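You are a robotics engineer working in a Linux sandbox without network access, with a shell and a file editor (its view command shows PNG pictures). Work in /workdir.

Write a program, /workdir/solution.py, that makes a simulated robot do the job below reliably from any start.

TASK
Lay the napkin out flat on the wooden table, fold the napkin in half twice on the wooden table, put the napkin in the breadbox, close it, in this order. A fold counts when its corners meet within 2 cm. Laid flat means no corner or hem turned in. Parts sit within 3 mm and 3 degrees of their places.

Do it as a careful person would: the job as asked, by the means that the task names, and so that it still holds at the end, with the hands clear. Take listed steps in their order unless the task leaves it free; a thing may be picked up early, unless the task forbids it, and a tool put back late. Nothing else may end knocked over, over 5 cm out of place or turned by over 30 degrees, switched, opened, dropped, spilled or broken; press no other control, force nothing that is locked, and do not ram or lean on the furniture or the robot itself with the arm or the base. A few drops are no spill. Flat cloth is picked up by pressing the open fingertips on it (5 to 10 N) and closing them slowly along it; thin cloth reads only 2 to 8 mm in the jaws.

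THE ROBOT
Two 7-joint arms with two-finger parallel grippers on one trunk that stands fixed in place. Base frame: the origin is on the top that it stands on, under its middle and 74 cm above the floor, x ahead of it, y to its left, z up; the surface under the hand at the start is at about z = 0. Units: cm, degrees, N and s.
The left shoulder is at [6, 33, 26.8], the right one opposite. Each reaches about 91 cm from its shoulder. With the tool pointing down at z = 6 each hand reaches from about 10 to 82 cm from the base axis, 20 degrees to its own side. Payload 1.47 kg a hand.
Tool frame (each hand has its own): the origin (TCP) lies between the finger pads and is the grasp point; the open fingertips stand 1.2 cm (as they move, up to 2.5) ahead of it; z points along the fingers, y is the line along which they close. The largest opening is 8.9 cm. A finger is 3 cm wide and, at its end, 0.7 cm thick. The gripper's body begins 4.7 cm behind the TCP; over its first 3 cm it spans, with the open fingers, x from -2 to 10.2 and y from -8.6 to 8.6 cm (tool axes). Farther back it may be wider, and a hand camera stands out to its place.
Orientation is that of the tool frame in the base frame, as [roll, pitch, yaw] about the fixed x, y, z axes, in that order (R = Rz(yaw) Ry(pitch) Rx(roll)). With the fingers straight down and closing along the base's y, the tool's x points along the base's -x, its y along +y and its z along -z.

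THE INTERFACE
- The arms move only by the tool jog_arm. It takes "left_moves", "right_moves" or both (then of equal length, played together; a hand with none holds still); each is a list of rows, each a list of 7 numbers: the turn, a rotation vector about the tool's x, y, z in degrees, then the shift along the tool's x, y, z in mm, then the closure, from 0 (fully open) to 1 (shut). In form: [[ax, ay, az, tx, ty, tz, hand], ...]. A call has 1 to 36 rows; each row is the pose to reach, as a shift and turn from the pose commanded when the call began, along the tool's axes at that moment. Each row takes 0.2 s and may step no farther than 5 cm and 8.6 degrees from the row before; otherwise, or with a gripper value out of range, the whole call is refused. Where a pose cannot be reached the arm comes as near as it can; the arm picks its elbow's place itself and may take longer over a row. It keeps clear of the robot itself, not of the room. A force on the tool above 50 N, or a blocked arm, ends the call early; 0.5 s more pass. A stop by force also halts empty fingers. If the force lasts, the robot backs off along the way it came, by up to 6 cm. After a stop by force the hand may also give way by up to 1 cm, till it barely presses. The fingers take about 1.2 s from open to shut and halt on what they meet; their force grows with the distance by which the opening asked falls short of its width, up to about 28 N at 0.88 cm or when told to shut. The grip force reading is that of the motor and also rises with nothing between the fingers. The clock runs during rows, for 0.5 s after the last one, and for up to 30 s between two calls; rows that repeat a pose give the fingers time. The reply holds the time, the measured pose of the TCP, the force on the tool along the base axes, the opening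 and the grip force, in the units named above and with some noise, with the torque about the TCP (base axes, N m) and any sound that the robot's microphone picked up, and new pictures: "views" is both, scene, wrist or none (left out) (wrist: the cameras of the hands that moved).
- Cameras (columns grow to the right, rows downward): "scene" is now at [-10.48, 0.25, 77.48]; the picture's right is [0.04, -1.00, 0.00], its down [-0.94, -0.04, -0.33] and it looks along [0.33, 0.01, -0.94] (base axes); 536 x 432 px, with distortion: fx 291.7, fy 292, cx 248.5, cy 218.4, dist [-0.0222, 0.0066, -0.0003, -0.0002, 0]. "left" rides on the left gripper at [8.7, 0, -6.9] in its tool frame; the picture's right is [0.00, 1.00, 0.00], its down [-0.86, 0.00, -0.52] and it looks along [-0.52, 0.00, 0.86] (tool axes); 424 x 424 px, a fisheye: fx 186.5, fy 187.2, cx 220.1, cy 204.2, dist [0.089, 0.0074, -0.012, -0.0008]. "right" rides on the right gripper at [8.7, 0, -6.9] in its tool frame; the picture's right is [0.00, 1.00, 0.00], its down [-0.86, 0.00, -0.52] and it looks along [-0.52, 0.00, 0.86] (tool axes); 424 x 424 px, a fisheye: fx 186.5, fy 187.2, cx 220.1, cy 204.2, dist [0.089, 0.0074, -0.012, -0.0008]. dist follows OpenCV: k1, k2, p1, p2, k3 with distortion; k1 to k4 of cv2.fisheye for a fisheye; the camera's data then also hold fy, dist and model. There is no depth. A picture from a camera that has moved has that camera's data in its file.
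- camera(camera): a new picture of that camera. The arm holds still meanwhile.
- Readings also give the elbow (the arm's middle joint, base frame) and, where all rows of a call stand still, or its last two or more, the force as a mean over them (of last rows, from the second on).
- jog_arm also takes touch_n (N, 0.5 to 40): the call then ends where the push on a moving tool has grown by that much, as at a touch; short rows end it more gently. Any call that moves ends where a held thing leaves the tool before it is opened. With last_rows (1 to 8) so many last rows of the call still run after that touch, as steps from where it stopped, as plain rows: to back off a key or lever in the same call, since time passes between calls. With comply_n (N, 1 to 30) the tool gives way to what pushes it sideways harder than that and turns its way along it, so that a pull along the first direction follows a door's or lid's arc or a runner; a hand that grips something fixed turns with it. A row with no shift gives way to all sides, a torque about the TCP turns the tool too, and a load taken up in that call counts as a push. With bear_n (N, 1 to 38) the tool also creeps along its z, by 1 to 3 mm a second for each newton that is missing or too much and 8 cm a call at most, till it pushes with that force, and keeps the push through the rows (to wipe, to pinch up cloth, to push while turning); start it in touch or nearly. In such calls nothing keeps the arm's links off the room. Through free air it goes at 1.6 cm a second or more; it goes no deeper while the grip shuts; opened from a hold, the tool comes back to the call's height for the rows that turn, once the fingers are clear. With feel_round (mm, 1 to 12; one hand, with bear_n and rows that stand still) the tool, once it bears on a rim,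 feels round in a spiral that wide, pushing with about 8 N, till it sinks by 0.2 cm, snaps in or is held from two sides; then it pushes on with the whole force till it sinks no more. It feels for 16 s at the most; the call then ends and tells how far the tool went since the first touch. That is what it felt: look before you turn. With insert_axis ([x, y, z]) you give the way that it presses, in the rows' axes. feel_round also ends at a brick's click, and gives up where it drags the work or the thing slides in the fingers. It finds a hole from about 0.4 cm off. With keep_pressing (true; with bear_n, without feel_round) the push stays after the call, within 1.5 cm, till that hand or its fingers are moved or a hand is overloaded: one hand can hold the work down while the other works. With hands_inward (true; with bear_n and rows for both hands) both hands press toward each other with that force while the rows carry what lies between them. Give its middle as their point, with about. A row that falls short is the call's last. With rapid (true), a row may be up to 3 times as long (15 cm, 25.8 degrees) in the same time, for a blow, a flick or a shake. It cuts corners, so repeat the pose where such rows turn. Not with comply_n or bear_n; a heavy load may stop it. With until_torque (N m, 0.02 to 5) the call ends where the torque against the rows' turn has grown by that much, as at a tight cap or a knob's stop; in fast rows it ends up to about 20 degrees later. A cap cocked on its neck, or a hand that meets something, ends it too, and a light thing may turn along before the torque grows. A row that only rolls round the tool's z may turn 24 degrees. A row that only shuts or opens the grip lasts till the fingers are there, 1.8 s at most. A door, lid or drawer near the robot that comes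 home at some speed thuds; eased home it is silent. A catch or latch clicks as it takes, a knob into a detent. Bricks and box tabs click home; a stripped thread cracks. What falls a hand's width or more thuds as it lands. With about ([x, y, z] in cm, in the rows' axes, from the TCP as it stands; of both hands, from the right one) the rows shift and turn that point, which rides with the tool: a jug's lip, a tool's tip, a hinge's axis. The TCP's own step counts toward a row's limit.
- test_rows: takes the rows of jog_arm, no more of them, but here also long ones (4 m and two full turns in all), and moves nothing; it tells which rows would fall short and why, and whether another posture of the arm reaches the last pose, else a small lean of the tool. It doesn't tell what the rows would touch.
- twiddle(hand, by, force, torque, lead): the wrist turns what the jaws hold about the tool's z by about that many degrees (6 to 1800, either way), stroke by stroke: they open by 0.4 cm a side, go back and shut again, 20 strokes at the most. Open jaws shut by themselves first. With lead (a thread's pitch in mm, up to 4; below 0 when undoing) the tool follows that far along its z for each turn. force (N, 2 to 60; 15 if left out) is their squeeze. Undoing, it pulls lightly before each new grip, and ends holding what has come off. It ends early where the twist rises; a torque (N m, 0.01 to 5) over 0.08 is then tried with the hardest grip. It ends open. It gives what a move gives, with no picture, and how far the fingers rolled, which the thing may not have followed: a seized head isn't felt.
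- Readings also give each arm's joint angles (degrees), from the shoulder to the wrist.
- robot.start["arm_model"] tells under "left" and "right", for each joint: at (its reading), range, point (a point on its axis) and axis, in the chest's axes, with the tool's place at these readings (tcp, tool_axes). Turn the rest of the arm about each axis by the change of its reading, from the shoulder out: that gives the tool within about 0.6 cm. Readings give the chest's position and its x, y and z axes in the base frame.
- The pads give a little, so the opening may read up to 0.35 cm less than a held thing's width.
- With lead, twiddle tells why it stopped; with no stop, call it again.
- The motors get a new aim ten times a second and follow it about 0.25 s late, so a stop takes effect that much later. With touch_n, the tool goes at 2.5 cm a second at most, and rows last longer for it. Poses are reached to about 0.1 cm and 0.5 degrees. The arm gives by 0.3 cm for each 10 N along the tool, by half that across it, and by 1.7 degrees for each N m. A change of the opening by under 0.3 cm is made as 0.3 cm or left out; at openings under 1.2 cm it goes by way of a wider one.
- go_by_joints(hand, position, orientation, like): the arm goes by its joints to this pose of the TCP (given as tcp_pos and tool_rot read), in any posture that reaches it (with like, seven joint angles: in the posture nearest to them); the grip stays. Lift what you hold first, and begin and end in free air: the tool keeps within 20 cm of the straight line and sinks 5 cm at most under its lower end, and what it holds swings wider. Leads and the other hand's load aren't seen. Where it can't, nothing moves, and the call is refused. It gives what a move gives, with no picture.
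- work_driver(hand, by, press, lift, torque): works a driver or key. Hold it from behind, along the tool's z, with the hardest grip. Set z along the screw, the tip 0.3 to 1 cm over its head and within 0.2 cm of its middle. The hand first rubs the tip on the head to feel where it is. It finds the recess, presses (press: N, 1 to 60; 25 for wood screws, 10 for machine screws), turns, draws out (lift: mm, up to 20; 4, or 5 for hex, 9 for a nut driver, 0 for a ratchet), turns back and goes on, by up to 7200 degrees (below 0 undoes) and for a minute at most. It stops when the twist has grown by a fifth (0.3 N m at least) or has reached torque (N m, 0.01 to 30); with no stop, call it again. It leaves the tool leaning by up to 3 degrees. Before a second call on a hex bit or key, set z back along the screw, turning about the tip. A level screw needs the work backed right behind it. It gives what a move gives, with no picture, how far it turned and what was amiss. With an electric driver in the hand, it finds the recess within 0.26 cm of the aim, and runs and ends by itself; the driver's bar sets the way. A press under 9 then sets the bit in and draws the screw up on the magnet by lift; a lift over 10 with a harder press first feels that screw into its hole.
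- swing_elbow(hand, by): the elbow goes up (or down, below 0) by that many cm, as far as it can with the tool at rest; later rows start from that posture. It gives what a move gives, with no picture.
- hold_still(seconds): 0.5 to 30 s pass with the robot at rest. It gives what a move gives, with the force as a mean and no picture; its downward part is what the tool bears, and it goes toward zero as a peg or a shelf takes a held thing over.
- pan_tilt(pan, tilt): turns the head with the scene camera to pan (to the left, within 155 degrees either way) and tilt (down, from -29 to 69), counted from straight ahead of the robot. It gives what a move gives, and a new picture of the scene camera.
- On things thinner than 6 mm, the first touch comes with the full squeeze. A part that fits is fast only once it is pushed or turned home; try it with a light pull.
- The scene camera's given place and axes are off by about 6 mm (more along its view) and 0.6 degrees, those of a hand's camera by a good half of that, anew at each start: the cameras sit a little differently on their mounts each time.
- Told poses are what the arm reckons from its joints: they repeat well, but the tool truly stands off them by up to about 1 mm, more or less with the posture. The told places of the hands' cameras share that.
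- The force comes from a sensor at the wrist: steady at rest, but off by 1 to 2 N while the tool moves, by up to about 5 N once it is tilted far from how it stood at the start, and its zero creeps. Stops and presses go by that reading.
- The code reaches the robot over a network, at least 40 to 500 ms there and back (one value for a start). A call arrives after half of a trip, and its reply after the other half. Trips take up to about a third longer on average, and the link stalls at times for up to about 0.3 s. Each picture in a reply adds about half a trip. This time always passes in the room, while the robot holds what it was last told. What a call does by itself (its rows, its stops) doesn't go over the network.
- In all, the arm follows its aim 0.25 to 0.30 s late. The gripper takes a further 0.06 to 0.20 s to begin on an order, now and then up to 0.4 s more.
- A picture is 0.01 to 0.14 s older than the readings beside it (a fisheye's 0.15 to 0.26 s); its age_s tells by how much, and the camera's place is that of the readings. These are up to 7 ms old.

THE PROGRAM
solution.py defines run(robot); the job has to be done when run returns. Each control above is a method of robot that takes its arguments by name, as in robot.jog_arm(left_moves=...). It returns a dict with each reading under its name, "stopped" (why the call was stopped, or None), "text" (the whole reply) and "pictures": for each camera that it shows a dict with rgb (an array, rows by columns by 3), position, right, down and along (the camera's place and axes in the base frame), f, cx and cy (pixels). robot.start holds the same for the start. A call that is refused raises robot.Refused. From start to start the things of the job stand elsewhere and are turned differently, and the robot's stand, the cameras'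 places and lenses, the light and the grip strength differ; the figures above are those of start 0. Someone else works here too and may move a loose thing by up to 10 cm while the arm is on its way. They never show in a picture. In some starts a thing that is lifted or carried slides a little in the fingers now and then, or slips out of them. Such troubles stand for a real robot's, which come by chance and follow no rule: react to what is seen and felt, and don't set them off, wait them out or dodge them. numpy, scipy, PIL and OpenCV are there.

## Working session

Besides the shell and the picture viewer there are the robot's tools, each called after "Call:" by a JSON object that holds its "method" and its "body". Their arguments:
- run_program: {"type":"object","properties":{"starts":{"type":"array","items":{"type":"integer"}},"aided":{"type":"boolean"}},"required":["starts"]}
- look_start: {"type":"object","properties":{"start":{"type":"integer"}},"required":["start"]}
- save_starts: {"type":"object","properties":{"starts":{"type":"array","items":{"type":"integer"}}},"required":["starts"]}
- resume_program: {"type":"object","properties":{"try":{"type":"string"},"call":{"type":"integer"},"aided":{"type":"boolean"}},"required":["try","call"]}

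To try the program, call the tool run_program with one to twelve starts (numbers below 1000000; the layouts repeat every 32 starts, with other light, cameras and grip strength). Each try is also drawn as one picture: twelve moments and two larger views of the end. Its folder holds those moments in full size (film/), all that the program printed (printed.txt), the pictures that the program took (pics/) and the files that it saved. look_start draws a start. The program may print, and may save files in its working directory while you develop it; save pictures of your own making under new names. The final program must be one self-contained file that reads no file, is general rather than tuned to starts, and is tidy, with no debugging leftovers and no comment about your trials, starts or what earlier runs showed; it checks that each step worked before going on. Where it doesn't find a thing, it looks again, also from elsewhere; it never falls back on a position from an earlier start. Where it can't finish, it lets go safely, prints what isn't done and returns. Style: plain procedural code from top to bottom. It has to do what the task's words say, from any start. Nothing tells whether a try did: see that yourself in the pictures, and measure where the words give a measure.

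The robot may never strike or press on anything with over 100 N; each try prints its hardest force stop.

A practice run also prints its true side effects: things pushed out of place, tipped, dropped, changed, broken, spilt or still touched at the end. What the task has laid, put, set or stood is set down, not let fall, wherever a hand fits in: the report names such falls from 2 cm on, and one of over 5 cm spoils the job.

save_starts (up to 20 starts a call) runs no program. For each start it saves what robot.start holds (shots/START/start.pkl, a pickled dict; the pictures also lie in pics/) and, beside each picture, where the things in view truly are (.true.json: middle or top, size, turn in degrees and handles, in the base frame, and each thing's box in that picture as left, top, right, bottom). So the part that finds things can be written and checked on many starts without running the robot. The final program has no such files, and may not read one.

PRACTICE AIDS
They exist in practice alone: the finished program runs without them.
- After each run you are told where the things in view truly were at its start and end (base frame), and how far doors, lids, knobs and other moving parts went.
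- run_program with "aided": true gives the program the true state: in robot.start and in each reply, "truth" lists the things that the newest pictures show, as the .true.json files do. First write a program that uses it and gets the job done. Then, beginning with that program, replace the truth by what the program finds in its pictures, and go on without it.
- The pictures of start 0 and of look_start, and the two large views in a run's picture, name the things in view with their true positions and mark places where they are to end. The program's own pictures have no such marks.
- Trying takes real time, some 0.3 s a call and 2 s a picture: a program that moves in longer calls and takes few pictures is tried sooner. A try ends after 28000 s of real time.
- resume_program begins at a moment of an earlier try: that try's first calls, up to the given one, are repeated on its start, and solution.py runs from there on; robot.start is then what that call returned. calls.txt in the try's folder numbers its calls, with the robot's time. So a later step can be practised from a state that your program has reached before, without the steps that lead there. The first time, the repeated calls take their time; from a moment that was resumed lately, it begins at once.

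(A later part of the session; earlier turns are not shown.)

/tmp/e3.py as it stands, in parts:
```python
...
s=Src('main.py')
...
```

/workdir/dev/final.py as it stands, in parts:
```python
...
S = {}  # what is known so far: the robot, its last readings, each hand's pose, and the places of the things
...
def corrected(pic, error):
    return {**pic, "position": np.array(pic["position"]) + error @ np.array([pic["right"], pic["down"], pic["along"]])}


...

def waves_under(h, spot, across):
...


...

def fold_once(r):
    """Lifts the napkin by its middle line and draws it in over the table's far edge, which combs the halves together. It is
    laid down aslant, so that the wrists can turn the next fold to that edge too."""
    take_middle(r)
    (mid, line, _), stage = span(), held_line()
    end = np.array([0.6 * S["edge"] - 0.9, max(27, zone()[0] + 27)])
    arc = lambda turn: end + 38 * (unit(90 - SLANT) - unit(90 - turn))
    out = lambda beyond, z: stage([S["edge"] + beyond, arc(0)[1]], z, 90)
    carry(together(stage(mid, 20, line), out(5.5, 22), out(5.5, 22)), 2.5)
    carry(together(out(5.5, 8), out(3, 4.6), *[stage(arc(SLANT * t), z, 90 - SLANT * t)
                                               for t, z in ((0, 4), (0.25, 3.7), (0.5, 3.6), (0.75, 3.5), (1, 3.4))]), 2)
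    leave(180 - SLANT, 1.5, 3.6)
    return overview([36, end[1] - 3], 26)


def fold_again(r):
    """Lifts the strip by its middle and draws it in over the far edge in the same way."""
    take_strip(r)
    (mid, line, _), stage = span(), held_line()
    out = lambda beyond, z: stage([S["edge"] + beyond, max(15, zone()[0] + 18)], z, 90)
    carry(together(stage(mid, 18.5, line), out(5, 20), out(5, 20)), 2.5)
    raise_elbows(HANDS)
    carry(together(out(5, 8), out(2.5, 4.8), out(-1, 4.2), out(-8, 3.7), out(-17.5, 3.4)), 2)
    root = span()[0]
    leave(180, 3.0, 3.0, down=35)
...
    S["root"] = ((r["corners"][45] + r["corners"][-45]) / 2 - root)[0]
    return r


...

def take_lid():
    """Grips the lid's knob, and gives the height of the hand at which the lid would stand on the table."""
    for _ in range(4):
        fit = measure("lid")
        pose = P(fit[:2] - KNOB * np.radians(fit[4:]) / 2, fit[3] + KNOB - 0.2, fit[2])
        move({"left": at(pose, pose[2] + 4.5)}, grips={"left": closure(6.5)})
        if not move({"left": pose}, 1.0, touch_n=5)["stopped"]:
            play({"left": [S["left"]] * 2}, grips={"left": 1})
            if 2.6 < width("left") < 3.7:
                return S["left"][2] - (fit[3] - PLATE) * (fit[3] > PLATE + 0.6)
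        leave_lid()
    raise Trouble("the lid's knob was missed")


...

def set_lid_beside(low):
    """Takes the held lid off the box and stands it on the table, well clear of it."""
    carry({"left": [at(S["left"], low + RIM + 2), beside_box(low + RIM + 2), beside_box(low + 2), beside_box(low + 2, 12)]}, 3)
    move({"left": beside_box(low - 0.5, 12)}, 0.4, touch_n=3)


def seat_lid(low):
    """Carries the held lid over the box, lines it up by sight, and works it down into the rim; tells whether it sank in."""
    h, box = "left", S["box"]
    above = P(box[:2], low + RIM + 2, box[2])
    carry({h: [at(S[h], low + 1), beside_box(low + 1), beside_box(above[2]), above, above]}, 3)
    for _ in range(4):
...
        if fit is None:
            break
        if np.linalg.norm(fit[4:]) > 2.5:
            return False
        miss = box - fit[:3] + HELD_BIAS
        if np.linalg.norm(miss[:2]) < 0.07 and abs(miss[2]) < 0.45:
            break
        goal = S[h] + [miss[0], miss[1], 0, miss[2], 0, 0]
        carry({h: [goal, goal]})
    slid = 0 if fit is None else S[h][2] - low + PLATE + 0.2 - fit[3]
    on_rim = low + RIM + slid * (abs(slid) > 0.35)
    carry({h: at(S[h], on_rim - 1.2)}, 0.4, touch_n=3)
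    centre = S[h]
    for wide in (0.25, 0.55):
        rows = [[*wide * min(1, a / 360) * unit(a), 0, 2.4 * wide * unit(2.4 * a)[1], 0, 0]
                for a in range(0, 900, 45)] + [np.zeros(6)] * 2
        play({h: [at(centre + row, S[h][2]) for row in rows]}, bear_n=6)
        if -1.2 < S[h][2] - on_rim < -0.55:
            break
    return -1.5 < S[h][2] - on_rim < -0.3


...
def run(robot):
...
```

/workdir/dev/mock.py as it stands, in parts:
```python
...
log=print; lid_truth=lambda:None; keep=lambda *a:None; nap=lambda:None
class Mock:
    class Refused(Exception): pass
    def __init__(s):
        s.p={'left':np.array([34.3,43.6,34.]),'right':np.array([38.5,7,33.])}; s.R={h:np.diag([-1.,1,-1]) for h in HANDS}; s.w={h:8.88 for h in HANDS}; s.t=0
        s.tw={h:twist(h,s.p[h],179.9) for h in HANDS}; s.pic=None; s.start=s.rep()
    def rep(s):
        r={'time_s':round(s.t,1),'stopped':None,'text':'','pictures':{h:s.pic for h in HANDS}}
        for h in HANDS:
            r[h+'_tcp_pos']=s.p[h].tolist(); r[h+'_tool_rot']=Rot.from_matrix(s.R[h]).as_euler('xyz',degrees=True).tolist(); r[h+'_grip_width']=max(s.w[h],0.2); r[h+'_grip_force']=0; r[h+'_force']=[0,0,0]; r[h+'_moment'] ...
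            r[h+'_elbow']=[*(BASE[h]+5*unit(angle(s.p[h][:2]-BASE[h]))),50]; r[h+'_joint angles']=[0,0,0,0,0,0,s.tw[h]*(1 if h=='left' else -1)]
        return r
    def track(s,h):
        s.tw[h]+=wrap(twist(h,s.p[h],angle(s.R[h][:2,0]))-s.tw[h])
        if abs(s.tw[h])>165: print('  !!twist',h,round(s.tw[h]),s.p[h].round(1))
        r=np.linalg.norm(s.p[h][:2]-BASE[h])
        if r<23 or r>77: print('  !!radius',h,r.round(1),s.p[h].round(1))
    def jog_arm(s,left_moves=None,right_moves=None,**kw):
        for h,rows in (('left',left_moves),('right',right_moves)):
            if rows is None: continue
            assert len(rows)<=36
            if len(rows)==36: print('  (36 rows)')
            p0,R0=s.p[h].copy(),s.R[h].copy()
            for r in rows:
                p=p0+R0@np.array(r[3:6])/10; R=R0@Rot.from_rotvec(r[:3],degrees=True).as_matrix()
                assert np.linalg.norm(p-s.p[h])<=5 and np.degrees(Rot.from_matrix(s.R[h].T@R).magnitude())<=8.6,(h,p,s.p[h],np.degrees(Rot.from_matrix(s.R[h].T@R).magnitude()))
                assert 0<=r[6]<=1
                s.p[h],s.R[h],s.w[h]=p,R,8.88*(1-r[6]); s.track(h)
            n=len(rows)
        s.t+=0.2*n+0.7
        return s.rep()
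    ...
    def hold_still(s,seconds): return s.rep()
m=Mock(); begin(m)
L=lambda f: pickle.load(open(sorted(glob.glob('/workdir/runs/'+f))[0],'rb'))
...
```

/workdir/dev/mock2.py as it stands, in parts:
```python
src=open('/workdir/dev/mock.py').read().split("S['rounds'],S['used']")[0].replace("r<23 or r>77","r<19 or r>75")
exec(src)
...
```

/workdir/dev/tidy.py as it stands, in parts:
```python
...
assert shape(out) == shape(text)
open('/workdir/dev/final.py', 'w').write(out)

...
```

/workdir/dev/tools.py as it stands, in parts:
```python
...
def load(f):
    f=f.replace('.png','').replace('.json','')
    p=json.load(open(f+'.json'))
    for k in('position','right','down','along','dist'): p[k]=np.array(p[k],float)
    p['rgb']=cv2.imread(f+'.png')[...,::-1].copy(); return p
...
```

```bash
cd /workdir; awk '/^# Getting about/{p=1} p' dev/final.py | sed -n '1,480p'
```

```text
# Getting about and looking


def at(q, z):
    return np.r_[q[:2], z, q[3:]]


def off(q, xy, dz=0.0):
    return q + np.r_[xy, dz, 0, 0, 0]


def width(h):
    return S["last"][h + "_grip_width"]


def picture(h):
    return corrected(note(S["robot"].camera(camera=h))["pictures"][h], S["mount"][h])


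def go(h, pose, grip=None):
    """Through free air to the pose; by the joints if the elbow has wandered or the turn is long."""
    if h == "left" and pose[1] < S["right"][1] + 24 and S["right"][1] > -44:
        rise()
        go("right", P([36, -54], 22, -45), 0)
    for again in (False, True):
        if again or abs(sideways(h)) > 5 or abs(twist(h, pose, pose[3]) - twist(h, S[h], S[h][3])) > 80:
            swing(h, pose)
        stopped = move({h: [pose, pose]}, 4.5, 8.3, curved=True, grips=None if grip is None else {h: grip})["stopped"]
        if not stopped and np.linalg.norm(S[h][:3] - pose[:3]) < 1.5:
            return raise_elbows([h], 7)
    raise Trouble(f"the {h} hand can't get to {pose[:3].round()}")


def rise(z=14):
    """Lifts the low hands; the right one first comes out from under the left arm."""
    if S["right"][1] > 26:
        move({"right": at(off(S["right"], [3, 22 - S["right"][1]]), max(S["right"][2], 8))})
    low = {h: at(S[h], z) for h in HANDS if S[h][2] < z - 3}
    if low:
        move(low)


def park_right():
    park = P([44, -30], 22, -45)
    if S["right"][1] > -44 and np.abs(S["right"] - park).max() > 1.5:
        go("right", park, 0)


def zone():
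    """The free stretch of table between the box and the lid."""
    half = lambda q: SIDE / 2 * np.abs(unit(q[2])).sum()
    return S["box"][1] + half(S["box"]), S["lid"][1] - half(S["lid"])


def update_things(view):
    """Follows the box and the lid, in case they have been moved."""
    for name, top in (("box", RIM), ("lid", PLATE)):
        if np.linalg.norm(view["eye"][:2] - S[name][:2]) < 48:
            score, place = find_square(view, top, S[name])
            if score > 0.27:
                S[name] = place


def look(xy=None, z=27, cam=0):
    """The table from above this place, with the right hand out of the way."""
    rise()
    park_right()
    go("left", P([37, zone()[0] + 20] if xy is None else xy, z, cam), 0)
    view = top_view(picture("left"), 0.4)
    update_things(view)
    return view


def survey_table():
    """Finds how the hand cameras sit, then the box, the lid and the table's far edge."""
    move({"left": shifted("left", dz=0.2), "right": P([36, -16], 28, 150)}, grips={"left": 0, "right": 0})
    swing("right", P([34, -26], 24, -20))
    swing("left", P([40, 2], 30, 0))
    for h in HANDS:
        error, quality = mount_error(picture(h))
        S["mount"][h] = error if quality > 0.25 else np.zeros(3)
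    for y in (2, 50, 25, 65, -15):
        go("left", P([40, y], 30, 0))
        view = top_view(picture("left"), 0)
        for near in ([40, y - 16], [40, y + 6]):
            place = find_square(view, 3, find_square(view, 3, near)[1])[1]
            name = "lid" if find_knob(view, place, 7)[0] > 0.3 else "box"
            score, place = find_square(view, PLATE if name == "lid" else RIM, place)
            if score > 0.35 and name not in S:
                S[name] = place
        if "edge" not in S and "box" in S and far_edge(view, S["box"][1] + 17, S["box"][1] + 42):
            S["edge"] = far_edge(view, S["box"][1] + 17, S["box"][1] + 42) - 0.8
        if cloth_mask(view).any():
            S["seen"] = outline(cloth_mask(view)).mean(0)
        if all(k in S for k in ("box", "lid", "edge")):
            return
    raise Trouble("the box, its lid or the table's edge was not found")


def over(xy):
    """Where the left hand best looks down on a place from."""
    out = np.asarray(xy) - BASE["left"]
    if xy[1] > 42 and xy[0] < 28:
        return BASE["left"] + unit(min(angle(out), 85) - 5) * max(31, np.linalg.norm(out)), 22, min(angle(out), 85) + 65
    return np.array([np.clip(xy[0], 36, 45), max(xy[1], -20)]), 27, 0


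def find_napkin():
    """The rim of the napkin, from a view that shows as much of it as can be had."""
    best = None
    for place in (S.pop("seen", None), None, np.array([12.0, 58.0]), np.array([34.0, -10.0]), np.array([40.0, 55.0])):
        for _ in range(2):
            view = look() if place is None else look(*over(place))
            mask = cloth_mask(view)
            if mask.sum() * RES**2 < 25:
                break
            rim = survey(view, mask)
            if best is None or rim["seen"].mean() > best["seen"].mean():
                best = rim
            if rim["seen"].mean() > 0.93:
                return rim
            place = (rim["rim"].min(0) + rim["rim"].max(0)) / 2
        if best is not None:
            return best
    raise Trouble("the napkin is not in sight")


# Handling cloth


def surface(xy):
    """Height of what lies under a fingertip here, or None where a finger can't press."""
    for name, inner, top in (("box", SIDE / 2 - 3, 0.6), ("lid", SIDE / 2 + 1, PLATE)):
        d = np.abs(np.array([unit(S[name][2]), unit(S[name][2] + 90)]) @ (xy - S[name][:2])).max()
        if d < inner:
            return None if name == "lid" and d < 5 else top
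        if name == "box" and d < SIDE / 2 + 2:
            return None
    return None if xy[0] > S["edge"] + 0.3 else 0.0


def can_pinch(h, tip, out):
    xy = tip - BITE * unit(out)
    heights = [surface(xy), surface(tip - unit(out) * TAIL)]
    clear = np.linalg.norm(xy) > 14 and (np.linalg.norm(xy - BASE["right"]) > 20 if h == "left" else xy[1] < 27)
    return None not in heights and heights[0] == heights[1] and 19.5 < np.linalg.norm(xy - BASE[h]) < 73 and clear


def hold(h, xy, z, cam):
    """Like air, within the wrist's range; a hand leans away from its own base when close to it, the right one also from the
    left arm."""
    roll = twist(h, S[h], S[h][3]) + wrap(twist(h, xy, cam) - twist(h, S[h], S[h][3]))
    out = xy - BASE[h]
    pose = air(h, xy, z, angle(out) + np.clip(roll, -162, 162))
    pose[4:] += unit(angle(out)) * 2.4 * max(0, NEAR - np.hypot(np.linalg.norm(out), z - 3))
    if h == "right" and xy[0] < 36:
        pose[5] = min(pose[5], -np.clip(xy[1] - 26, 0, 10))
    return pose


def level(h, xy, cam):
    """The lean that a hand needs to get down here, laid along its camera's bearing so that both fingertips stay level."""
    out = xy - BASE[h]
    lean = air(h, xy, 3, cam)[4:] + unit(angle(out)) * 2.4 * max(0, NEAR - np.linalg.norm(out))
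    share = lean @ unit(cam) / (np.linalg.norm(lean) + 1e-9)
    return unit(cam) * np.linalg.norm(lean) * share / max(share**2, 0.4)


def give_way(h, cam, gap):
    """The lean by which the right hand keeps its wrist off the left one's when they work close together."""
    return unit(cam) * 8.5 * (gap < 16 and h == "right")


def descend(poses):
    move({h: at(q, 7.5) for h, q in poses.items()})
    move(poses, 1.0, touch_n=10)
    if any(np.linalg.norm(S[h][:3] - q[:3]) > 1.2 for h, q in poses.items()):
        raise Trouble("a hand could not get down to the napkin")


def reach_over(spots, opening, rolls=None):
    """Brings each hand over its spot, given with its camera's bearing, and gives the poses that are just above the cloth."""
    gap = np.linalg.norm(spots["left"][0] - spots["right"][0]) if len(spots) == 2 else np.inf
    poses = {h: P(xy, (surface(xy) or 0) + 3.2, cam, level(h, xy, cam) + give_way(h, cam, gap) + (rolls[h] if rolls else 0))
             for h, (xy, cam) in spots.items()}
    rise(11)
    for h in HANDS:
        if h in poses:
            out = spots[h][0] - BASE[h]
            if h == "right" and angle(spots["left"][0] - BASE[h]) < angle(out):
                go(h, P(BASE[h] + unit(angle(out) - 12) * max(25, np.linalg.norm(out) - 14), 11, spots[h][1]), closure(opening))
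            go(h, at(poses[h], 11), closure(opening))
    return poses


def press(hands, opening):
    """Presses the open fingertips down and rolls each hand until both of its fingers bear."""
    rest, half = S["last"], opening / 2 + 0.35
    roll, gain = dict.fromkeys(hands, 0.0), dict.fromkeys(hands, 2.8)
    for rows in (6, 3, 3, 3, 3):
        r = play({h: [S[h] + np.r_[0, 0, 0, 0, roll[h] * unit(S[h][3] + 90)]] * rows for h in hands}, bear_n=8)
        shares = {}
        for h in hands:
            f, m = (np.subtract(r[h + key], rest[h + key]) for key in ("_force", "_moment"))
            shares[h] = (100 * np.array([-m[1], m[0]]) - 2.3 * f[:2]) @ unit(S[h][3] + 90) / max(f[2], 3) / half
            gain[h] /= 2 if shares[h] * roll[h] > 0.1 else 1
            roll[h] = -gain[h] / half * np.clip(shares[h], -1, 1)
        if max(map(abs, shares.values())) < 0.45:
            break


def gather(drifts, start, end=0.0, roll=(0.0, 0.0)):
    """Closes the pressed fingers along the cloth, or opens them; each hand drifts so far for each cm that it closes, and rolls
    this way to keep a finger that is off the cloth down on the table."""
    for _ in range(3):
        widths = np.r_[np.linspace(start, end, int(abs(start - end) / 0.5) + 2)[1:], end]
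        leans = np.outer(np.minimum(11 / (widths + 0.7), 6) - min(11 / (start + 0.7), 6), roll)
        paths = {h: [S[h] + np.r_[drift * (start - w) + 0.042 * lean, 0, 0, lean] for w, lean in zip(widths, leans)]
                 for h, drift in drifts.items()}
        if not play(paths, {h: [closure(w) for w in widths] for h in drifts}, bear_n=8)["stopped"]:
            break
        start = min(map(width, drifts))


def pinch(ends, ridge=RIDGE, tail=TAIL):
    """ends: for each hand, a tip of the cloth, the bearing in which it points, and the bearing of the hand's camera. The outer
    finger presses on the tip and draws it to the inner one. A hand that comes up with less than two layers bites deeper."""
    outs = {h: unit(ends[h][1]) for h in ends}
    poses = reach_over({h: (xy - outs[h] * (tail + ridge / 2), cam) for h, (xy, _, cam) in ends.items()}, ridge)
    descend(poses)
    empty = list(ends)
    for tries in range(3):
        opening = ridge + 0.9 * tries
        if tries:
            move({h: [shifted(h, dz=1.5)] for h in empty})
            let_go(empty, opening)
            move({h: off(poses[h], -outs[h] * (0.5 + 1.3 * tries), 0.4) for h in empty}, 1.0)
        press(empty, opening)
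        gather({h: -0.45 * outs[h] for h in empty}, opening)
        S["out"].update({h: ends[h][1] - S[h][3] for h in empty})
        empty = [h for h in ends if width(h) < 0.135]
        if not empty:
            return
    raise Trouble("a pinch came up empty")


def outward(h):
    """The bearing of the tip that this hand holds."""
    return S[h][3] + S["out"][h]


def carry(goals, step=4.0, **kw):
    """A move after which the hands must still hold something."""
    r = move(goals, step, **kw)
    if (r["stopped"] and "touch_n" not in kw) or any(width(h) < 0.05 for h in goals):
        raise Trouble("the napkin was lost or a hand was stopped")


def let_go(hands, opening=3.0):
    play({h: [S[h]] for h in hands}, grips={h: closure(opening) for h in hands})


def unpinch(hands, opening=RIDGE + 1.2):
    """The pinch in reverse: presses the fingertips down, the outer one the harder, and draws the ridge flat."""
    move({h: np.r_[S[h][:4], level(h, S[h][:2], S[h][3]) + give_way(h, S[h][3], span()[2]) + 1.2 * unit(outward(h))]
          for h in hands})
    play({h: [S[h]] * 5 for h in hands}, bear_n=4)
    widths = [0, *np.linspace(0, opening, 9)[1:], opening]
    play({h: [off(S[h], unit(outward(h)) * w * 0.47) for w in widths] for h in hands},
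         {h: [closure(w) for w in widths] for h in hands}, bear_n=4)
    move({h: shifted(h, dz=9) for h in hands}, step=2.5)


def recover():
    """Sets down whatever is still held and opens the hands."""
    with suppress(Trouble):
        set_down()
    let_go(HANDS)


def set_down():
    held = [h for h in HANDS if S["grip"][h] > 0.97 and width(h) > 0.1]
    if any(S[h][2] > 7 for h in held):
        h = held[0]
        let_go([other for other in HANDS if other != h])
        if h == "left":
            move({"right": shifted("right", dy=-8, dz=max(0, 14 - S["right"][2]))})
            park_right()
            draw_in()
        else:
            move({"left": shifted("left", dy=8, dz=max(0, 14 - S["left"][2]))})
            go("left", P([42, zone()[0] + 52], 24, 0))
            y, cam = zone()[0] + 14, S[h][3]
            move({h: [air(h, [S["edge"] + dx, y], z, cam) for dx, z in ((-14, 42), (3, 38), (3, 26), (-8, 15), (-36, 4.5))]})
    elif held and max(S[h][2] for h in held) < 3.6:
        unpinch(held)


# Laying the napkin flat


def cam_for(h, tip, out):
    """The camera's bearing for a pinch: the one that keeps it ahead of the hands in the carry, if the wrist allows."""
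    cam = out - 90 * dict(SIDES)[h]
    return cam if abs(twist(h, tip, cam)) < 150 else cam + 180


def lift(z):
    """The left hand's way up with what it holds, clear of its own shoulder."""
    q = S["left"]
    out = q[:2] - BASE["left"]
    return [at(q, min(q[2] + 10, z)), air("left", BASE["left"] + unit(angle(out)) * np.clip(np.linalg.norm(out), 34, 45), z, q[3])]


def draw_in():
    """Hangs what the left hand holds over the table's far edge and draws it in, so that its lowest corner comes to lie free."""
    h, y0 = "left", zone()[0]
    start, end = np.array([S["edge"] + 4, y0 + 36]), np.array([S["edge"] - 37, y0 + 5.5])
    carry({h: lift(47) + [air(h, start, 45, 10)]}, 4.5, curved=True)
    carry({h: [air(h, start + (end - start) * t, z, 10 - 50 * t) for t, z in ((0, 28), (0.25, 17), (0.6, 9), (1, 4.5))]}, 4)
    S["used"] = S["used"][:1] + [end]


def drape(tip, out):
    pinch({"left": (tip, out, cam_for("left", tip, out))}, 4.6, 1.2)
    S["used"] = [tip]
    draw_in()
    let_go(["left"])


def abreast(mid, z, line, gap, cams):
    """Both hands on a line of this bearing from the right one to the left one."""
    return {h: hold(h, mid + side * unit(line) * gap / 2, z, cams[h]) + np.r_[0, 0, 0, 0, give_way(h, cams[h], gap)]
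            for h, side in (("left", 1), ("right", -1))}


def together(*stages):
    return {h: [s[h] for s in stages] for h in HANDS}


def line_of(right, left):
    return 90 + wrap(angle(left[:2] - right[:2]) - 90)


def span():
    """The middle between the hands, the bearing from the right one to the left one, and their distance."""
    return (S["left"][:2] + S["right"][:2]) / 2, line_of(S["right"], S["left"]), np.linalg.norm(S["left"][:2] - S["right"][:2])


def middle():
    """Where the napkin is laid out: along the far edge, with all its corners in reach."""
    return np.array([S["edge"] - 17.8, max(zone()[0] + 20, min(33, 33 - 1.6 * (S["edge"] - 54.3)))])


def spread(side, skew, widest):
    """Hangs the napkin between the hands, draws it taut up to the widest gap, and lays it out: toward the far edge (side 1) or
    from over it (side -1). skew: the bearing of the held tips from the held edge's outer side."""
    mid, line, gap = span()
    turns = {h: wrap(90 - 90 * side + side * s * skew - outward(h)) for h, s in SIDES}
    cams = {h: S[h][3] for h in HANDS}
    stage = lambda xy, z, t, slack=0.4: abreast(np.array(xy), z, line + (90 - line) * t, gap - slack,
                                                {h: cams[h] + turns[h] * t for h in HANDS})
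    centre = middle()
    centre[1] = max(centre[1], zone()[0] + 5 + max(gap, widest) / 2)
    first = mid + 10 * side * unit(line + 90)
    first[0] = np.clip(first[0], 28, 46)
    high = np.array([S["edge"] - (24 if side > 0 else 12), centre[1]])
    carry(together(stage(mid, 7, 0), stage(first, 23, 0.5), stage(high, 35, 1)), 3)
    raise_elbows(HANDS)
    if widest > gap + 0.5:
        r = move(stage(high, 35, 1, gap - widest), 0.25, touch_n=2.5)
        gap = span()[2] - 0.6 * bool(r["stopped"])
    end = centre + [side * (CLOTH / 2 - BITE * unit(skew)[0]), max(0, 13 - gap / 2)]
    end[0] = max(end[0], 22)
    hang = np.array([max(21.5, end[0] - 32) if side > 0 else S["edge"] + 3, end[1]])
    carry(together(stage(hang, 36, 1), stage(hang, 36, 1)), 3)
    path = ((0, 34.5), (0.08, 32.5), (0.22, 29.5), (0.53, 20), (0.84, 9)) if side > 0 else ((0, 25), (0.22, 17), (0.7, 8))
    carry(together(*[stage(hang + (end - hang) * t, z, 1) for t, z in path], stage(end - [1.3 * side, 0], 5, 1, 0.2),
                   stage(end, 3.4, 1, 0)), 3)
    unpinch(HANDS)


def corner_near(rim, guess, out, reach=7.0):
    """Where the two edges that leave a corner meet, or None if they aren't seen."""
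    normals, levels = [], []
    for side in (1, -1):
        t, n = unit(out + 180 + 45 * side), unit(out - 45 * side)
        s, d = (rim - guess) @ t, (rim - guess) @ n
        near = (s > 2.5) & (s < reach) & (np.abs(d) < np.minimum(s - 0.5, 3.5))
        if near.sum() < 10:
            return None
        normals.append(n)
        levels.append(guess @ n + np.median(d[near]))
    return np.linalg.solve(normals, levels)


def sides_of(corners):
    c = np.array([corners[out] for out in CORNERS])
    return np.linalg.norm(c - np.roll(c, -1, 0), axis=1)


def rectangle(rim):
    """The corners of a roughly oblong rim by their bearings, its yaw, its four sides, and how far each corner's tip falls short."""
    if len(rim) < 100:
        raise Trouble("the napkin is not in sight")
    box = cv2.boxPoints(cv2.minAreaRect(rim.astype(np.float32))).astype(float)
    yaw = wrap(angle(box[1] - box[0]), 90)
    corners, short = {}, {}
    for out in CORNERS:
        c = box[np.argmax(box @ unit(out + yaw))]
        for _ in range(2):
            better = corner_near(rim, c, out + yaw, 9)
            c = c if better is None else better
        corners[out], short[out] = c, c @ unit(out + yaw) - (rim @ unit(out + yaw)).max()
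    c, sides = np.array(list(corners.values())), sides_of(corners)
    area = cv2.contourArea(rim.astype(np.float32))
    dent = max(cv2.pointPolygonTest(c.astype(np.float32), tuple(map(float, p)), True) for p in rim[::3])
    return {"corners": corners, "yaw": yaw, "sides": sides, "short": short, "area": area, "dent": dent}


def nearly_open(r):
    return 29 < r["sides"].min() and r["sides"].max() < 38 and r["area"] > 1020


def lies_open(r):
    """Whether it is open but for pleats; a hem that is turned in shortens two opposite sides."""
    sides = r["sides"]
    return (sides.min() > 31 and np.maximum(sides[:2], sides[2:]).min() > 32.8 and r["area"] > 1080 and r["dent"] < 2.1
            and max(r["short"].values()) < 1.7)


def lies_well(r):
    """Whether the hands can get at it for the first fold."""
    c = r["corners"]
    return abs(r["yaw"]) < 15 and all(can_pinch(h, c[out * s], out * s + r["yaw"]) for h, s in SIDES for out in (45, 135))


def corner_close(corner, out):
    """A corner as seen from straight above and near, how far its tip falls short of it, and how short or blunt the tip is."""
    go("left", P(corner - 8 * unit(out), 12, out), 0)
    rim = outline(cloth_mask(top_view(picture("left"), 0.1)))
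    for _ in range(2):
        better = corner_near(rim, corner, out, 8)
        if better is None or np.linalg.norm(rim - better, axis=1).min() > 6:
            return corner, 3.0, 3.0
        corner = better
    near = rim[np.linalg.norm(rim - corner, axis=1) < 7]
    short = (corner - near) @ unit(out)
    blunt = np.ptp(near[short < short.min() + 0.4] @ unit(out + 90))
    return corner, short.min(), max(short.min(), blunt - 1.05)


def stroke(corner, out):
    """Pins a corner with one finger and strokes its curled tip flat with the other."""
    h, spot = "left", corner - 4.2 * unit(out)
    descend(reach_over({h: (spot, cam_for(h, spot, out))}, 1.2, {h: -1.5 * unit(out)}))
    widths = [1.2] * 5 + [2, 3, 4, 5, 6, 6]
    play({h: [off(S[h], unit(out) * (w - 1.2) / 2) for w in widths]}, grips={h: [closure(w) for w in widths]}, bear_n=3)
    move({h: shifted(h, dz=7)}, 3.5)


def inspect(r):
    """The rectangle again, with each corner looked at closely and stroked if it is curled, and the flaw that is left at each."""
    corners, short, flaws = {}, {}, {}
    for c in (135, 45, -45, -135):
        corners[c], short[c], flaws[c] = corner_close(r["corners"][c], c + r["yaw"])
        if 0.8 < flaws[c] < 2.0:
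            stroke(corners[c], c + r["yaw"])
            corners[c], short[c], flaws[c] = corner_close(corners[c], c + r["yaw"])
    return {**r, "corners": corners, "short": short, "sides": sides_of(corners)}, flaws


def diagonals(r):
    """The tips of the corners, and the two diagonals between them, the shorter first, each with the bearing of its left end."""
    c = {out: xy - r["short"][out] * unit(out + r["yaw"]) for out, xy in r["corners"].items()}
    return c, *sorted((np.linalg.norm(c[a] - c[a - 180]), a) for a in (45, 135))


def square_up(r):
    """Pulls the shorter diagonal out to its length, or the folds' corners would pass each other by."""
```

```bash
mkdir -p /tmp/m; cd /tmp/m; cat > /workdir/dev/mockfinal.py <<'EOF'
import sys, glob, pickle, re, collections
exec(open('/workdir/dev/final.py').read())
t=open('/workdir/dev/mock.py').read()
exec(t[t.index('class Mock'):t.index('m=Mock()')].replace("r<23 or r>77","r<19 or r>76").replace("print('  (36 rows)')","pass"))
MISHAPS=(Trouble,)
run_name=sys.argv[1]; 
pool=collections.defaultdict(list)
for f in sorted(glob.glob(f'/workdir/runs/{run_name}/k*.pkl')):
    tag=f.split('_')[-1][:-4]; tag='u' if re.fullmatch(r'u\d+|again',tag) else 'c' if re.fullmatch(r'c-?\d+',tag) else tag
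    pool[tag].append(f)
print({k:len(v) for k,v in pool.items()})
class M(Mock):
    def jog_arm(s,**kw):
        before=s.w['left']; Mock.jog_arm(s,**kw)
        if S['done']==4 and S['grip']['left']>0.97 and s.knob(): s.w['left']=3.2
        return s.rep()
    def knob(s): return any(n in ('take_lid','seat_lid','set_lid_beside') for n in names())
    def camera(s,camera):
        n=names()
        tag=next(t for f,t in (('corner_close','c'),('waves_under','ridge'),('find_napkin','u'),('fold_once','Aend'),('fold_again','Bend'),('measure',None),('seat_lid','held'),('stow','Cend'),('survey_table','zone')) if f in n)
        if tag is None: tag=sys._getframe(2).f_locals['name']
        if tag=='zone' and pool['mount']: s.pic=pickle.load(open(pool['mount'].pop(0),'rb'))['pic']; return s.rep()
        f=pool[tag].pop(0) if len(pool[tag])>1 else pool[tag][0]
        p=pickle.load(open(f,'rb'))['pic']; s.pic=corrected(p,-S['mount'][camera])
        return s.rep()
def names():
    f,out=sys._getframe(),[]
    while f: out.append(f.f_code.co_name); f=f.f_back
    return out
def traced(name):
    g=globals()[name]
    def w(*a,**k):
        try: r=g(*a,**k)
        except Trouble as e: print(name,'TROUBLE',e); raise
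        print(name, round(r,2) if isinstance(r,(float,bool,np.bool_)) and not isinstance(r,np.bool_) else '', round(m.t)); return r
    globals()[name]=w
for n in 'survey_table drape spread square_up stroke push_lid_aside lay_flat fold_once fold_again stow strip_flaw stowed_flaw take_packet close_box seat_lid recover'.split(): traced(n)
m=M(); spent=lambda: m.t/float(sys.argv[2])
run(m)
print('END',S['done'],S['poor'])
EOF
(timeout 100 python /workdir/dev/mockfinal.py 058_start15 280 > a.txt 2>&1 &  timeout 100 python /workdir/dev/mockfinal.py 058_start56 420 > b.txt 2>&1; wait); tr '\n' ';' < a.txt; echo; echo; tr '\n' ';' < b.txt
```

```text
{'mount': 2, 'zone': 2, 'u': 6, 'lid': 3, 'c': 13, 'ridge': 8, 'Ah': 1, 'Ad': 1, 'Aend': 1, 'Bh': 1, 'Bd': 1, 'Bend': 1, 'Bnear': 1, 'Cp': 1, 'Ch': 1, 'Cd': 1, 'Cend': 1, 'Cnear': 1, 'box': 1, 'held': 2};survey_table  12;drape  41;push_lid_aside TROUBLE the lid can't be made out;recover  70;  !!radius left 17.9 [18.1 19.9 19.4];  !!radius left 16.5 [18.4 22.  21.2];  !!radius left 15.4 [18.7 24.3 23. ];  !!radius left 15.7 [19.4 24.9 23.4];  !!radius left 16.0 [20.1 25.6 23.8];  !!radius left 16.4 [20.9 26.2 24.1];  !!radius left 16.8 [21.6 26.8 24.5];  !!radius left 17.3 [22.4 27.5 24.9];  !!radius left 17.8 [23.1 28.1 25.3];  !!radius left 18.4 [23.9 28.8 25.6];  !!radius left 18.9 [24.6 29.4 26. ];spread  113;spread  149;stroke  177;spread  216;square_up  252;lay_flat  273;fold_once  311;strip_flaw -0.25 311;strip_flaw -0.25 311;fold_again  357;take_packet  383;stow  407;stowed_flaw 0.24 407;stowed_flaw 0.24 407;close_box TROUBLE the lid would not sit on the box;Stopped: the lid would not sit on the box. Not done: closing the breadbox.;The napkin's corners may be over 2 cm apart after: putting it in the breadbox.;recover  574;END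 4 ['putting it in the breadbox'];

{'mount': 2, 'zone': 2, 'u': 6, 'c': 8, 'ridge': 8, 'Ah': 1, 'Ad': 1, 'Aend': 1, 'Bh': 1, 'Bd': 1, 'Bend': 1, 'Bnear': 1, 'Cp': 1, 'Ch': 1, 'Cd': 1, 'Cend': 1, 'Cnear': 1, 'box': 1, 'lid': 2, 'held': 3};survey_table  12;drape  41;  !!radius left 18.3 [23.4 38.5 36. ];  !!radius left 18.3 [23.4 38.5 36. ];  !!radius left 18.3 [23.4 38.5 34.5];spread  78;spread  114;spread  152;square_up  188;lay_flat  209;fold_once  247;strip_flaw -0.28 247;strip_flaw -0.28 247;fold_again  294;take_packet  320;stow  345;stowed_flaw 1.12 345;stowed_flaw 1.12 345;seat_lid  370;close_box  373;The napkin's corners may be over 2 cm apart after: putting it in the breadbox.;recover  374;END 4 ['putting it in the breadbox'];
```

```bash
cd /workdir; awk '/^def square_up/{p=1} p' dev/final.py | sed -n '100,520p'
```

```text
def take(pair):
    pinch({h: (*grip, cam_for(h, *grip)) for h, grip in pair.items()})


def lies_square(r, ease):
    _, (least, _), (most, _) = diagonals(r)
    return least > max(46.75, most - 0.8) - ease / 2


def full_size(r, ease):
    """Whether no hem is turned in and no pleat is left."""
    sides = r["sides"]
    return min(sides.min() + 0.35, (sides[:2] + sides[2:]).min() / 2) > 33.25 - ease


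def lay_flat(folded):
    """Works the napkin open until it lies flat and square, and gives its rectangle. A folded one is first hung from one hand."""
    last, before = ("spread", np.inf) if folded else (None, 0)
    pulls, ease, mishaps = 0, 0.0, 0
    while spent() < 1:
        try:
            if zone()[1] < middle()[1] + 20 and (last or zone()[1] - zone()[0] < 46):
                push_lid_aside()
            sv = find_napkin()
            r = rectangle(sv["rim"])
            turned = [c for c, short in r["short"].items() if short > 1.6]
            if lies_open(r) and lies_well(r):
                r, flaws = inspect(r)
                ease = min(max(ease, leeway(0.5) / 5), 0.6)
                turned = [c for c in CORNERS if flaws[c] > 0.97 + ease / 3]
                if not turned and lies_square(r, ease) and full_size(r, ease):
                    return r
                if not turned and not lies_square(r, ease) and pulls < 2:
                    pulls += 1
                    square_up(r)
                    continue
                ease += 0.12
            merit, hem, side = best_hem(sv)
            ends = long_way(sv) if last == "drape" else None
            pair = open_hem(r, turned) if nearly_open(r) else None
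            gaining = last != "spread" or r["area"] > min(before + 40, 950)
            if pair:
                last, before, pulls, S["side"] = "spread", 0, 0, -1
                take(pair)
                spread(-1, SKEW, TAUT)
            elif hem and gaining and r["area"] > (340 if last else 450) and merit > (0.58 if ends else 0.45):
                last, before, S["side"] = "spread", r["area"], side
                take(hem)
                spread(side, SKEW, TAUT)
            elif ends:
                last, S["side"] = "long", 0
                take(ends)
                spread(-1, 90, min(span()[2] + 5, 38))
            else:
                last = "drape"
                drape(*best_tip(sv))
            mishaps = 0
        except MISHAPS:
            before, mishaps = 0, mishaps + 1
            if mishaps > 11:
                raise
            recover()
    raise Trouble("the time ran out before the napkin lay flat")


# Folding it and putting it in the box


def overview(xy, z):
    view = look(xy, z)
    return {**rectangle(outline(cloth_mask(view))), "view": view}


def waves(view, spot, across):
    """The check pattern on each side of a spot as a complex number, its phase counted from the spot along this bearing."""
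    u, v = np.meshgrid(3.4 + np.arange(40) * CHECK / 20, np.arange(-1.1, 1.2, 0.2))
    found = []
    for s in (u, -u):
        pts = spot + s[..., None] * unit(across) + v[..., None] * unit(across + 90)
        red, seen = np.minimum(sample(view["red"], pts), 0.7), sample(view["ok"], pts) > 0.9
        red = (red - (red * seen).sum() / (seen.sum() + 1)) * seen
        found.append((red * np.exp(-2j * np.pi * s / CHECK)).mean())
    return np.array(found)


def waves_under(h, spot, across):
    return waves(top_view(picture(h), 0.3), spot, across)


def drift(before, now, gathered):
    """How far the line between the two sides has gone to the left, when each should have come in by half of what was gathered."""
    moved = wrap(np.angle(before / (now + 1e-9)) * CHECK / (2 * np.pi) + [gathered / 2, -gathered / 2], CHECK)
    return moved.mean() * (abs(now).min() > 0.02)


def in_place(hands):
    return dict.fromkeys(hands, np.zeros(2))


def middle_of(found):
    """How far to the left the napkin's middle line runs, which lies between two rows of checks."""
    return -np.angle(-found.prod()) * CHECK / (4 * np.pi)


def take_middle(r):
    """Pinches the napkin up along its middle line; the checks show whether both sides came in alike."""
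    ends = {h: (r["corners"][45 * s] + r["corners"][135 * s]) / 2 for h, s in SIDES}
    line = angle(ends["left"] - ends["right"])
    poses, before = reach_over({h: (ends[h] - 1.7 * s * unit(line), line) for h, s in SIDES}, 5.2), {}
    for h in HANDS:
        before[h] = waves_under(h, poses[h][:2], line + 90)
        mid = middle_of(before[h])
        before[h] = before[h] * np.exp(2j * np.pi * mid / CHECK)
        poses[h] = off(poses[h], (mid - 0.1) * unit(line + 90))
    descend(poses)
    press(HANDS, 5.2)
    gather(in_place(HANDS), 5.2)
    misses = [drift(before[h], waves_under(h, S[h][:2], line + 90), 4.7 - width(h)) for h in HANDS]
    if min(map(width, HANDS)) < 0.135 or np.abs(misses).max() > 0.45 + leeway(FOLDS_STRICT):
        let_go(HANDS)
        raise Trouble("the napkin was not caught by its middle")


def propped():
    """Whether the top of the ridge props the right hand's jaws open; the inner layer would then drop out."""
    return width("right") > 0.85


def take_strip(r):
    """Gathers the strip into a ridge midway between its open corners, and near the upper layer's middle. A low ridge comes
    first, so that the layers bend together; the checks then show where the line has gone, and the hands gather the rest from
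    there."""
    c = r["corners"]
    line = angle(0.7 * (c[45] - c[-45]) + 0.3 * (c[135] - c[-135])) - 90
    far, across = (c[45] + c[-45]) / 2, unit(line + 90)
    spots = {"left": far + (((c[135] + c[-135]) / 2 - far) @ unit(line) + 1.7) * unit(line), "right": far - 1.7 * unit(line)}
    upper = {h: middle_of(waves(r["view"], spots[h], line + 90)) - 0.12 for h in HANDS}
    rest = {"left": 0.4 * upper["left"], "right": np.clip(upper["right"], -0.2, 0.2)}
    spots = {h: spots[h] + (upper[h] - rest[h]) * across for h in HANDS}
    gone = lambda h, xy, gathered: drift(waves(r["view"], spots[h], line + 90), waves_under(h, xy, line + 90), gathered)
    poses = reach_over({h: (spots[h], line + 90 + 90 * s) for h, s in SIDES}, 5.3)
    descend(poses)
    press(HANDS, 5.3)
    gather(in_place(HANDS), 5.3, 2.7)
    play({h: [shifted(h, dz=0.3), shifted(h, dz=0.9), shifted(h, dz=2.5)] for h in HANDS}, dict.fromkeys(HANDS, closure(3.1)))
    move({h: [at(poses[h], 9)] * 2 for h in HANDS}, grips=dict.fromkeys(HANDS, closure(5.4)))
    poses = {h: off(poses[h], across * (0.15 + gone(h, spots[h], 2.2))) for h in HANDS}
    descend(poses)
    press(HANDS, 5.4)
    gather(in_place(HANDS), 5.4)
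    if propped():
        h = "right"
        shift = 0.55 * np.sign(rest[h] + gone(h, S[h][:2], 7.1 - width(h)))
        let_go([h], 1.7)
        play({h: [shifted(h, dz=0.9)] * 2})
        play({h: [off(S[h], shift * across)] * 3}, {h: closure(2.9)})
        press([h], 2.9)
        gather(in_place([h]), 2.9)
    if min(map(width, HANDS)) < 0.05:
        raise Trouble("a pinch came up empty")


def held_line(pull=0.3):
    """Gives a function for the two hands' poses as they carry a line between them: its middle, height and bearing, and the
    hands' lean."""
    (_, line, gap), cams = span(), {h: S[h][3] for h in HANDS}
    return lambda xy, z, to, lean=(0, 0), pull=pull: {h: q + np.r_[0, 0, 0, 0, lean]
                                                      for h, q in abreast(np.asarray(xy, float), z, to, gap + pull,
            {h: cams[h] + to - line for h in HANDS}).items()}


def leave(way, tall, opening, floor=0.0, down=18):
    """Lets go of a ridge and lays it over this way with the back finger, like a flap, down to this slope."""
    let_go(HANDS, opening)
    arc = [(0, tall)] + [(opening / 2 - 0.1 + tall * c, tall * s) for c, s in map(unit, np.linspace(80, down, 4))]
    move({h: [at(off(S[h], along * unit(way)), floor + 2.35 + z) for along, z in arc + [(arc[-1][0], 8.5)]] for h in HANDS}, 1.5)


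def fold_once(r):
    """Lifts the napkin by its middle line and draws it in over the table's far edge, which combs the halves together. It is
    laid down aslant, so that the wrists can turn the next fold to that edge too."""
    take_middle(r)
    (mid, line, _), stage = span(), held_line()
    end = np.array([0.6 * S["edge"] - 0.9, max(27, zone()[0] + 27)])
    arc = lambda turn: end + 38 * (unit(90 - SLANT) - unit(90 - turn))
    out = lambda beyond, z: stage([S["edge"] + beyond, arc(0)[1]], z, 90)
    carry(together(stage(mid, 20, line), out(5.5, 22), out(5.5, 22)), 2.5)
    carry(together(out(5.5, 8), out(3, 4.6), *[stage(arc(SLANT * t), z, 90 - SLANT * t)
                                               for t, z in ((0, 4), (0.25, 3.7), (0.5, 3.6), (0.75, 3.5), (1, 3.4))]), 2)
    leave(180 - SLANT, 1.5, 3.6)
    return overview([36, end[1] - 3], 26)


def fold_again(r):
    """Lifts the strip by its middle and draws it in over the far edge in the same way."""
    take_strip(r)
    (mid, line, _), stage = span(), held_line()
    out = lambda beyond, z: stage([S["edge"] + beyond, max(15, zone()[0] + 18)], z, 90)
    carry(together(stage(mid, 18.5, line), out(5, 20), out(5, 20)), 2.5)
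    raise_elbows(HANDS)
    carry(together(out(5, 8), out(2.5, 4.8), out(-1, 4.2), out(-8, 3.7), out(-17.5, 3.4)), 2)
    root = span()[0]
    leave(180, 3.0, 3.0, down=35)
    r = overview(root + [1, 0], 18)
    S["root"] = ((r["corners"][45] + r["corners"][-45]) / 2 - root)[0]
    return r


def scoop(h, pose, out, opening):
    """One finger pins the flap's root while the other scoops the flap up; if that props the right hand's jaws open, it bites
    deeper."""
    descend({h: pose})
    for again in (False, True):
        press([h], opening)
        gather({h: (0.08 * again - 0.48) * out}, opening, roll=out)
        if again or h == "left" or not propped():
            break
        gather({h: -0.48 * out}, width(h), 3.0, out)
        move({h: [shifted(h, dz=1.5), off(pose, -0.7 * out, 1.2)]}, 1.5, grips={h: closure(3.0)})
        let_go([h], opening)
    if width(h) < 0.1:
        raise Trouble("the folded napkin was missed")


def take_flap(r):
    """Takes the folded napkin by the flap along its last fold, one hand after the other, so that each can stand upright for it."""
    c, opening = r["corners"], 6.0
    line = angle(c[45] + c[135] - c[-45] - c[-135])
    line = (line + angle(c[135] - c[-135])) / 2
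    out = unit(line + 90)
    start = (c[45] + c[-45]) / 2 @ out + S["root"] + opening / 2 - 0.6
    ends = {"left": c[135] - 1.7 * unit(line), "right": c[-135] + 1.9 * unit(line)}
    poses = reach_over({h: (ends[h] + (start - ends[h] @ out) * out, line - 90 + 90 * s) for h, s in SIDES}, opening,
                       dict.fromkeys(HANDS, 2.3 * out))
    aside = np.r_[0, 0, 0, 0, give_way("right", line - 180, 0)]
    move({"left": off(S["left"], 6 * unit(line)), "right": S["right"] - aside})
    scoop("right", poses["right"] - aside, out, opening)
    move({"left": at(poses["left"], 9), "right": off(S["right"] + aside, -0.36 * unit(line), 0.3)})
    scoop("left", poses["left"], out, opening)


def take_packet(r):
    """Takes the folded napkin, and tries again after a miss that has left it as it was."""
    for last in (False, False, True):
        try:
            return take_flap(r)
        except Trouble:
            recover()
            r = rectangle(find_napkin()["rim"])
            if last or packet_flaw(r) > leeway(FOLDS_STRICT):
                raise


def stow(r):
    """Lifts the folded napkin and draws it into the box over the far rim."""
    take_packet(r)
    (mid, line, _), stage, hang = span(), held_line(0.25), S["root"] + 6.5
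    box, yaw = S["box"][:2], S["box"][2]
    past = lambda s, z: stage(box + s * unit(yaw), z, yaw + 90)
    beyond = min(S["edge"] + 5, BASE["left"][0] + np.sqrt(72**2 - (BASE["left"][1] - box[1] - 7) ** 2)) - box[0]
    carry(together(stage(mid - 8 * unit(line + 90), hang - 1, line), stage([box[0] + beyond, mid[1]], hang, 90), past(beyond, hang),
                   past(beyond, hang)), 2)
    raise_elbows(HANDS)
    carry(together(past(beyond, 11.5), past(3, 11.5), past(0, 9), past(-3, 5.8), past(-4.8, 4.2), past(-5.8, 3.9)), 2)
    leave(yaw + 180, 2.3, 2.3, 0.6, 45)
    go("left", P(box - [2, 0], 19, 0), 0)
    return rectangle(outline(cloth_mask(top_view(picture("left"), 1.0))))


# The lid


def in_box_axes(xy):
    """How far from the box's middle, by the larger of the two ways along its walls."""
    return np.abs((xy - S["box"][:2]) @ unit(S["box"][2] + np.array([0, 90]))).max(-1)


def measure(name):
    """The top of the box or lid as fit_square gives it, seen from straight above."""
    for high, cam in ((0, 0), (0, 0), (10, 0), (0, 0), (0, 0), (0, 40), (0, -40), (0, 80)):
        z = (RIM if name == "box" else np.interp(in_box_axes(S["lid"][:2]), [0.5, 1, 11, 13, 23, 24],
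                                                 PLATE + np.array([RIM - 0.6, RIM, RIM, 3, 2.5, 0])))
        aim = S[name][:2].copy()
        go("left", P(aim - 4 * unit(cam), z + 14 + high, cam), 0)
        pic = picture("left")
        seen, knob = find_knob(top_view(pic, z + KNOB), S["lid"], 16 + high) if name == "lid" else (0, None)
        score, place = find_square(top_view(pic, 0), z, *((knob, 3) if seen > 0.3 else (S[name], 12 + high)))
        fit = fit_square(pic, place[:2], place[2], z) if score > 0.25 else None
        if score > 0.25:
            S[name] = place if fit is None else fit[:3]
        if fit is not None and not high and np.linalg.norm(fit[:2] - aim) < 2.5:
            return fit
    raise Trouble(f"the {name} can't be made out")


def take_lid():
    """Grips the lid's knob, and gives the height of the hand at which the lid would stand on the table."""
    for _ in range(4):
        fit = measure("lid")
        pose = P(fit[:2] - KNOB * np.radians(fit[4:]) / 2, fit[3] + KNOB - 0.2, fit[2])
        move({"left": at(pose, pose[2] + 4.5)}, grips={"left": closure(6.5)})
        if not move({"left": pose}, 1.0, touch_n=5)["stopped"]:
            play({"left": [S["left"]] * 2}, grips={"left": 1})
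            if 2.6 < width("left") < 3.7:
                return S["left"][2] - (fit[3] - PLATE) * (fit[3] > PLATE + 0.6)
        leave_lid()
    raise Trouble("the lid's knob was missed")


def leave_lid():
    S["lid"][:2] = S["left"][:2]
    let_go(["left"], 6.5)
    move({"left": shifted("left", dz=6)})


def push_lid_aside():
    """Slides the lid to the left, to make room for the napkin."""
    rise()
    park_right()
    take_lid()
    move({"left": shifted("left", dy=middle()[1] + 22 - zone()[1])}, 2.5)
    leave_lid()


def beside_box(z, gap=3.0):
    return P(S["box"][:2] + (SIDE + gap) * unit(S["box"][2] + 90), z, S["box"][2])


def set_lid_beside(low):
    """Takes the held lid off the box and stands it on the table, well clear of it."""
    carry({"left": [at(S["left"], low + RIM + 2), beside_box(low + RIM + 2), beside_box(low + 2), beside_box(low + 2, 12)]}, 3)
    move({"left": beside_box(low - 0.5, 12)}, 0.4, touch_n=3)


def seat_lid(low):
    """Carries the held lid over the box, lines it up by sight, and works it down into the rim; tells whether it sank in."""
    h, box = "left", S["box"]
    above = P(box[:2], low + RIM + 2, box[2])
    carry({h: [at(S[h], low + 1), beside_box(low + 1), beside_box(above[2]), above, above]}, 3)
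    for _ in range(4):
        fit = fit_square(picture(h), S[h][:2], S[h][3], S[h][2] - low + PLATE)
        if fit is None:
            break
        if np.linalg.norm(fit[4:]) > 2.5:
            return False
        miss = box - fit[:3] + HELD_BIAS
        if np.linalg.norm(miss[:2]) < 0.07 and abs(miss[2]) < 0.45:
            break
        goal = S[h] + [miss[0], miss[1], 0, miss[2], 0, 0]
        carry({h: [goal, goal]})
    slid = 0 if fit is None else S[h][2] - low + PLATE + 0.2 - fit[3]
    on_rim = low + RIM + slid * (abs(slid) > 0.35)
    carry({h: at(S[h], on_rim - 1.2)}, 0.4, touch_n=3)
    centre = S[h]
    for wide in (0.25, 0.55):
        rows = [[*wide * min(1, a / 360) * unit(a), 0, 2.4 * wide * unit(2.4 * a)[1], 0, 0]
                for a in range(0, 900, 45)] + [np.zeros(6)] * 2
        play({h: [at(centre + row, S[h][2]) for row in rows]}, bear_n=6)
        if -1.2 < S[h][2] - on_rim < -0.55:
            break
    return -1.5 < S[h][2] - on_rim < -0.3


def close_box():
    """Puts the lid on the box, until it is seen to sit in place."""
    for _ in range(7):
        try:
            if in_box_axes(S["lid"][:2]) < SIDE + 6:
                set_lid_beside(take_lid())
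                leave_lid()
            box = measure("box")
            low = take_lid()
            sunk = seat_lid(low)
            if not sunk:
                set_lid_beside(low)
            leave_lid()
            if sunk:
                miss = measure("lid") - box
                if np.linalg.norm(miss[:2]) < 0.9 and abs(miss[2]) < 2.5 and miss[3] < 0.88 and np.linalg.norm(miss[4:]) < 1.1:
                    return
        except MISHAPS:
            if S["grip"]["left"] > 0.97:
                if width("left") > 2:
                    move({"left": at(S["left"], 3.5)}, 0.5, touch_n=3)
                leave_lid()
    raise Trouble("the lid would not sit on the box")


# The job


def spent():
    """The share of the time allowed that has gone."""
    return (time.time() - S["began"]) / PATIENCE


def leeway(strict_until):
    """How many cm a check overlooks: none while there is time to begin anew, then more and more."""
    return 8 * max(0.0, spent() - strict_until)


def strip_flaw(r):
    """By how many cm the once folded napkin is outside its limits; not over 0 for a good fold."""
    if abs(r["yaw"] + SLANT) > 10:
        return np.inf
    across, along = r["sides"][[0, 2]], r["sides"][[1, 3]]
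    return max(np.abs(across - 17).max() - 0.82, np.abs(along - 34.1).max() - 0.9, r["dent"] - 1.1)


def packet_flaw(r, most=1.3):
    """The same for the twice folded napkin. Its layers stand out by about half of the distance between its corners."""
    if abs(r["yaw"]) > 25:
        return np.inf
    fanned = np.linalg.norm(np.maximum(r["sides"][2:] - 17.1, 0)) + max(0, r["short"][-45] - 0.5)
    return max(np.abs(r["sides"] - 17).max() - 1.3, r["dent"] - 1.6, fanned - most)


def stowed_flaw(r):
    """The same for the napkin in the box, none of which may lie on the rim."""
    inside = in_box_axes(np.array(list(r["corners"].values()))).max() < SIDE / 2 - 0.2
    return packet_flaw(r, 1.0) if inside else np.inf
```

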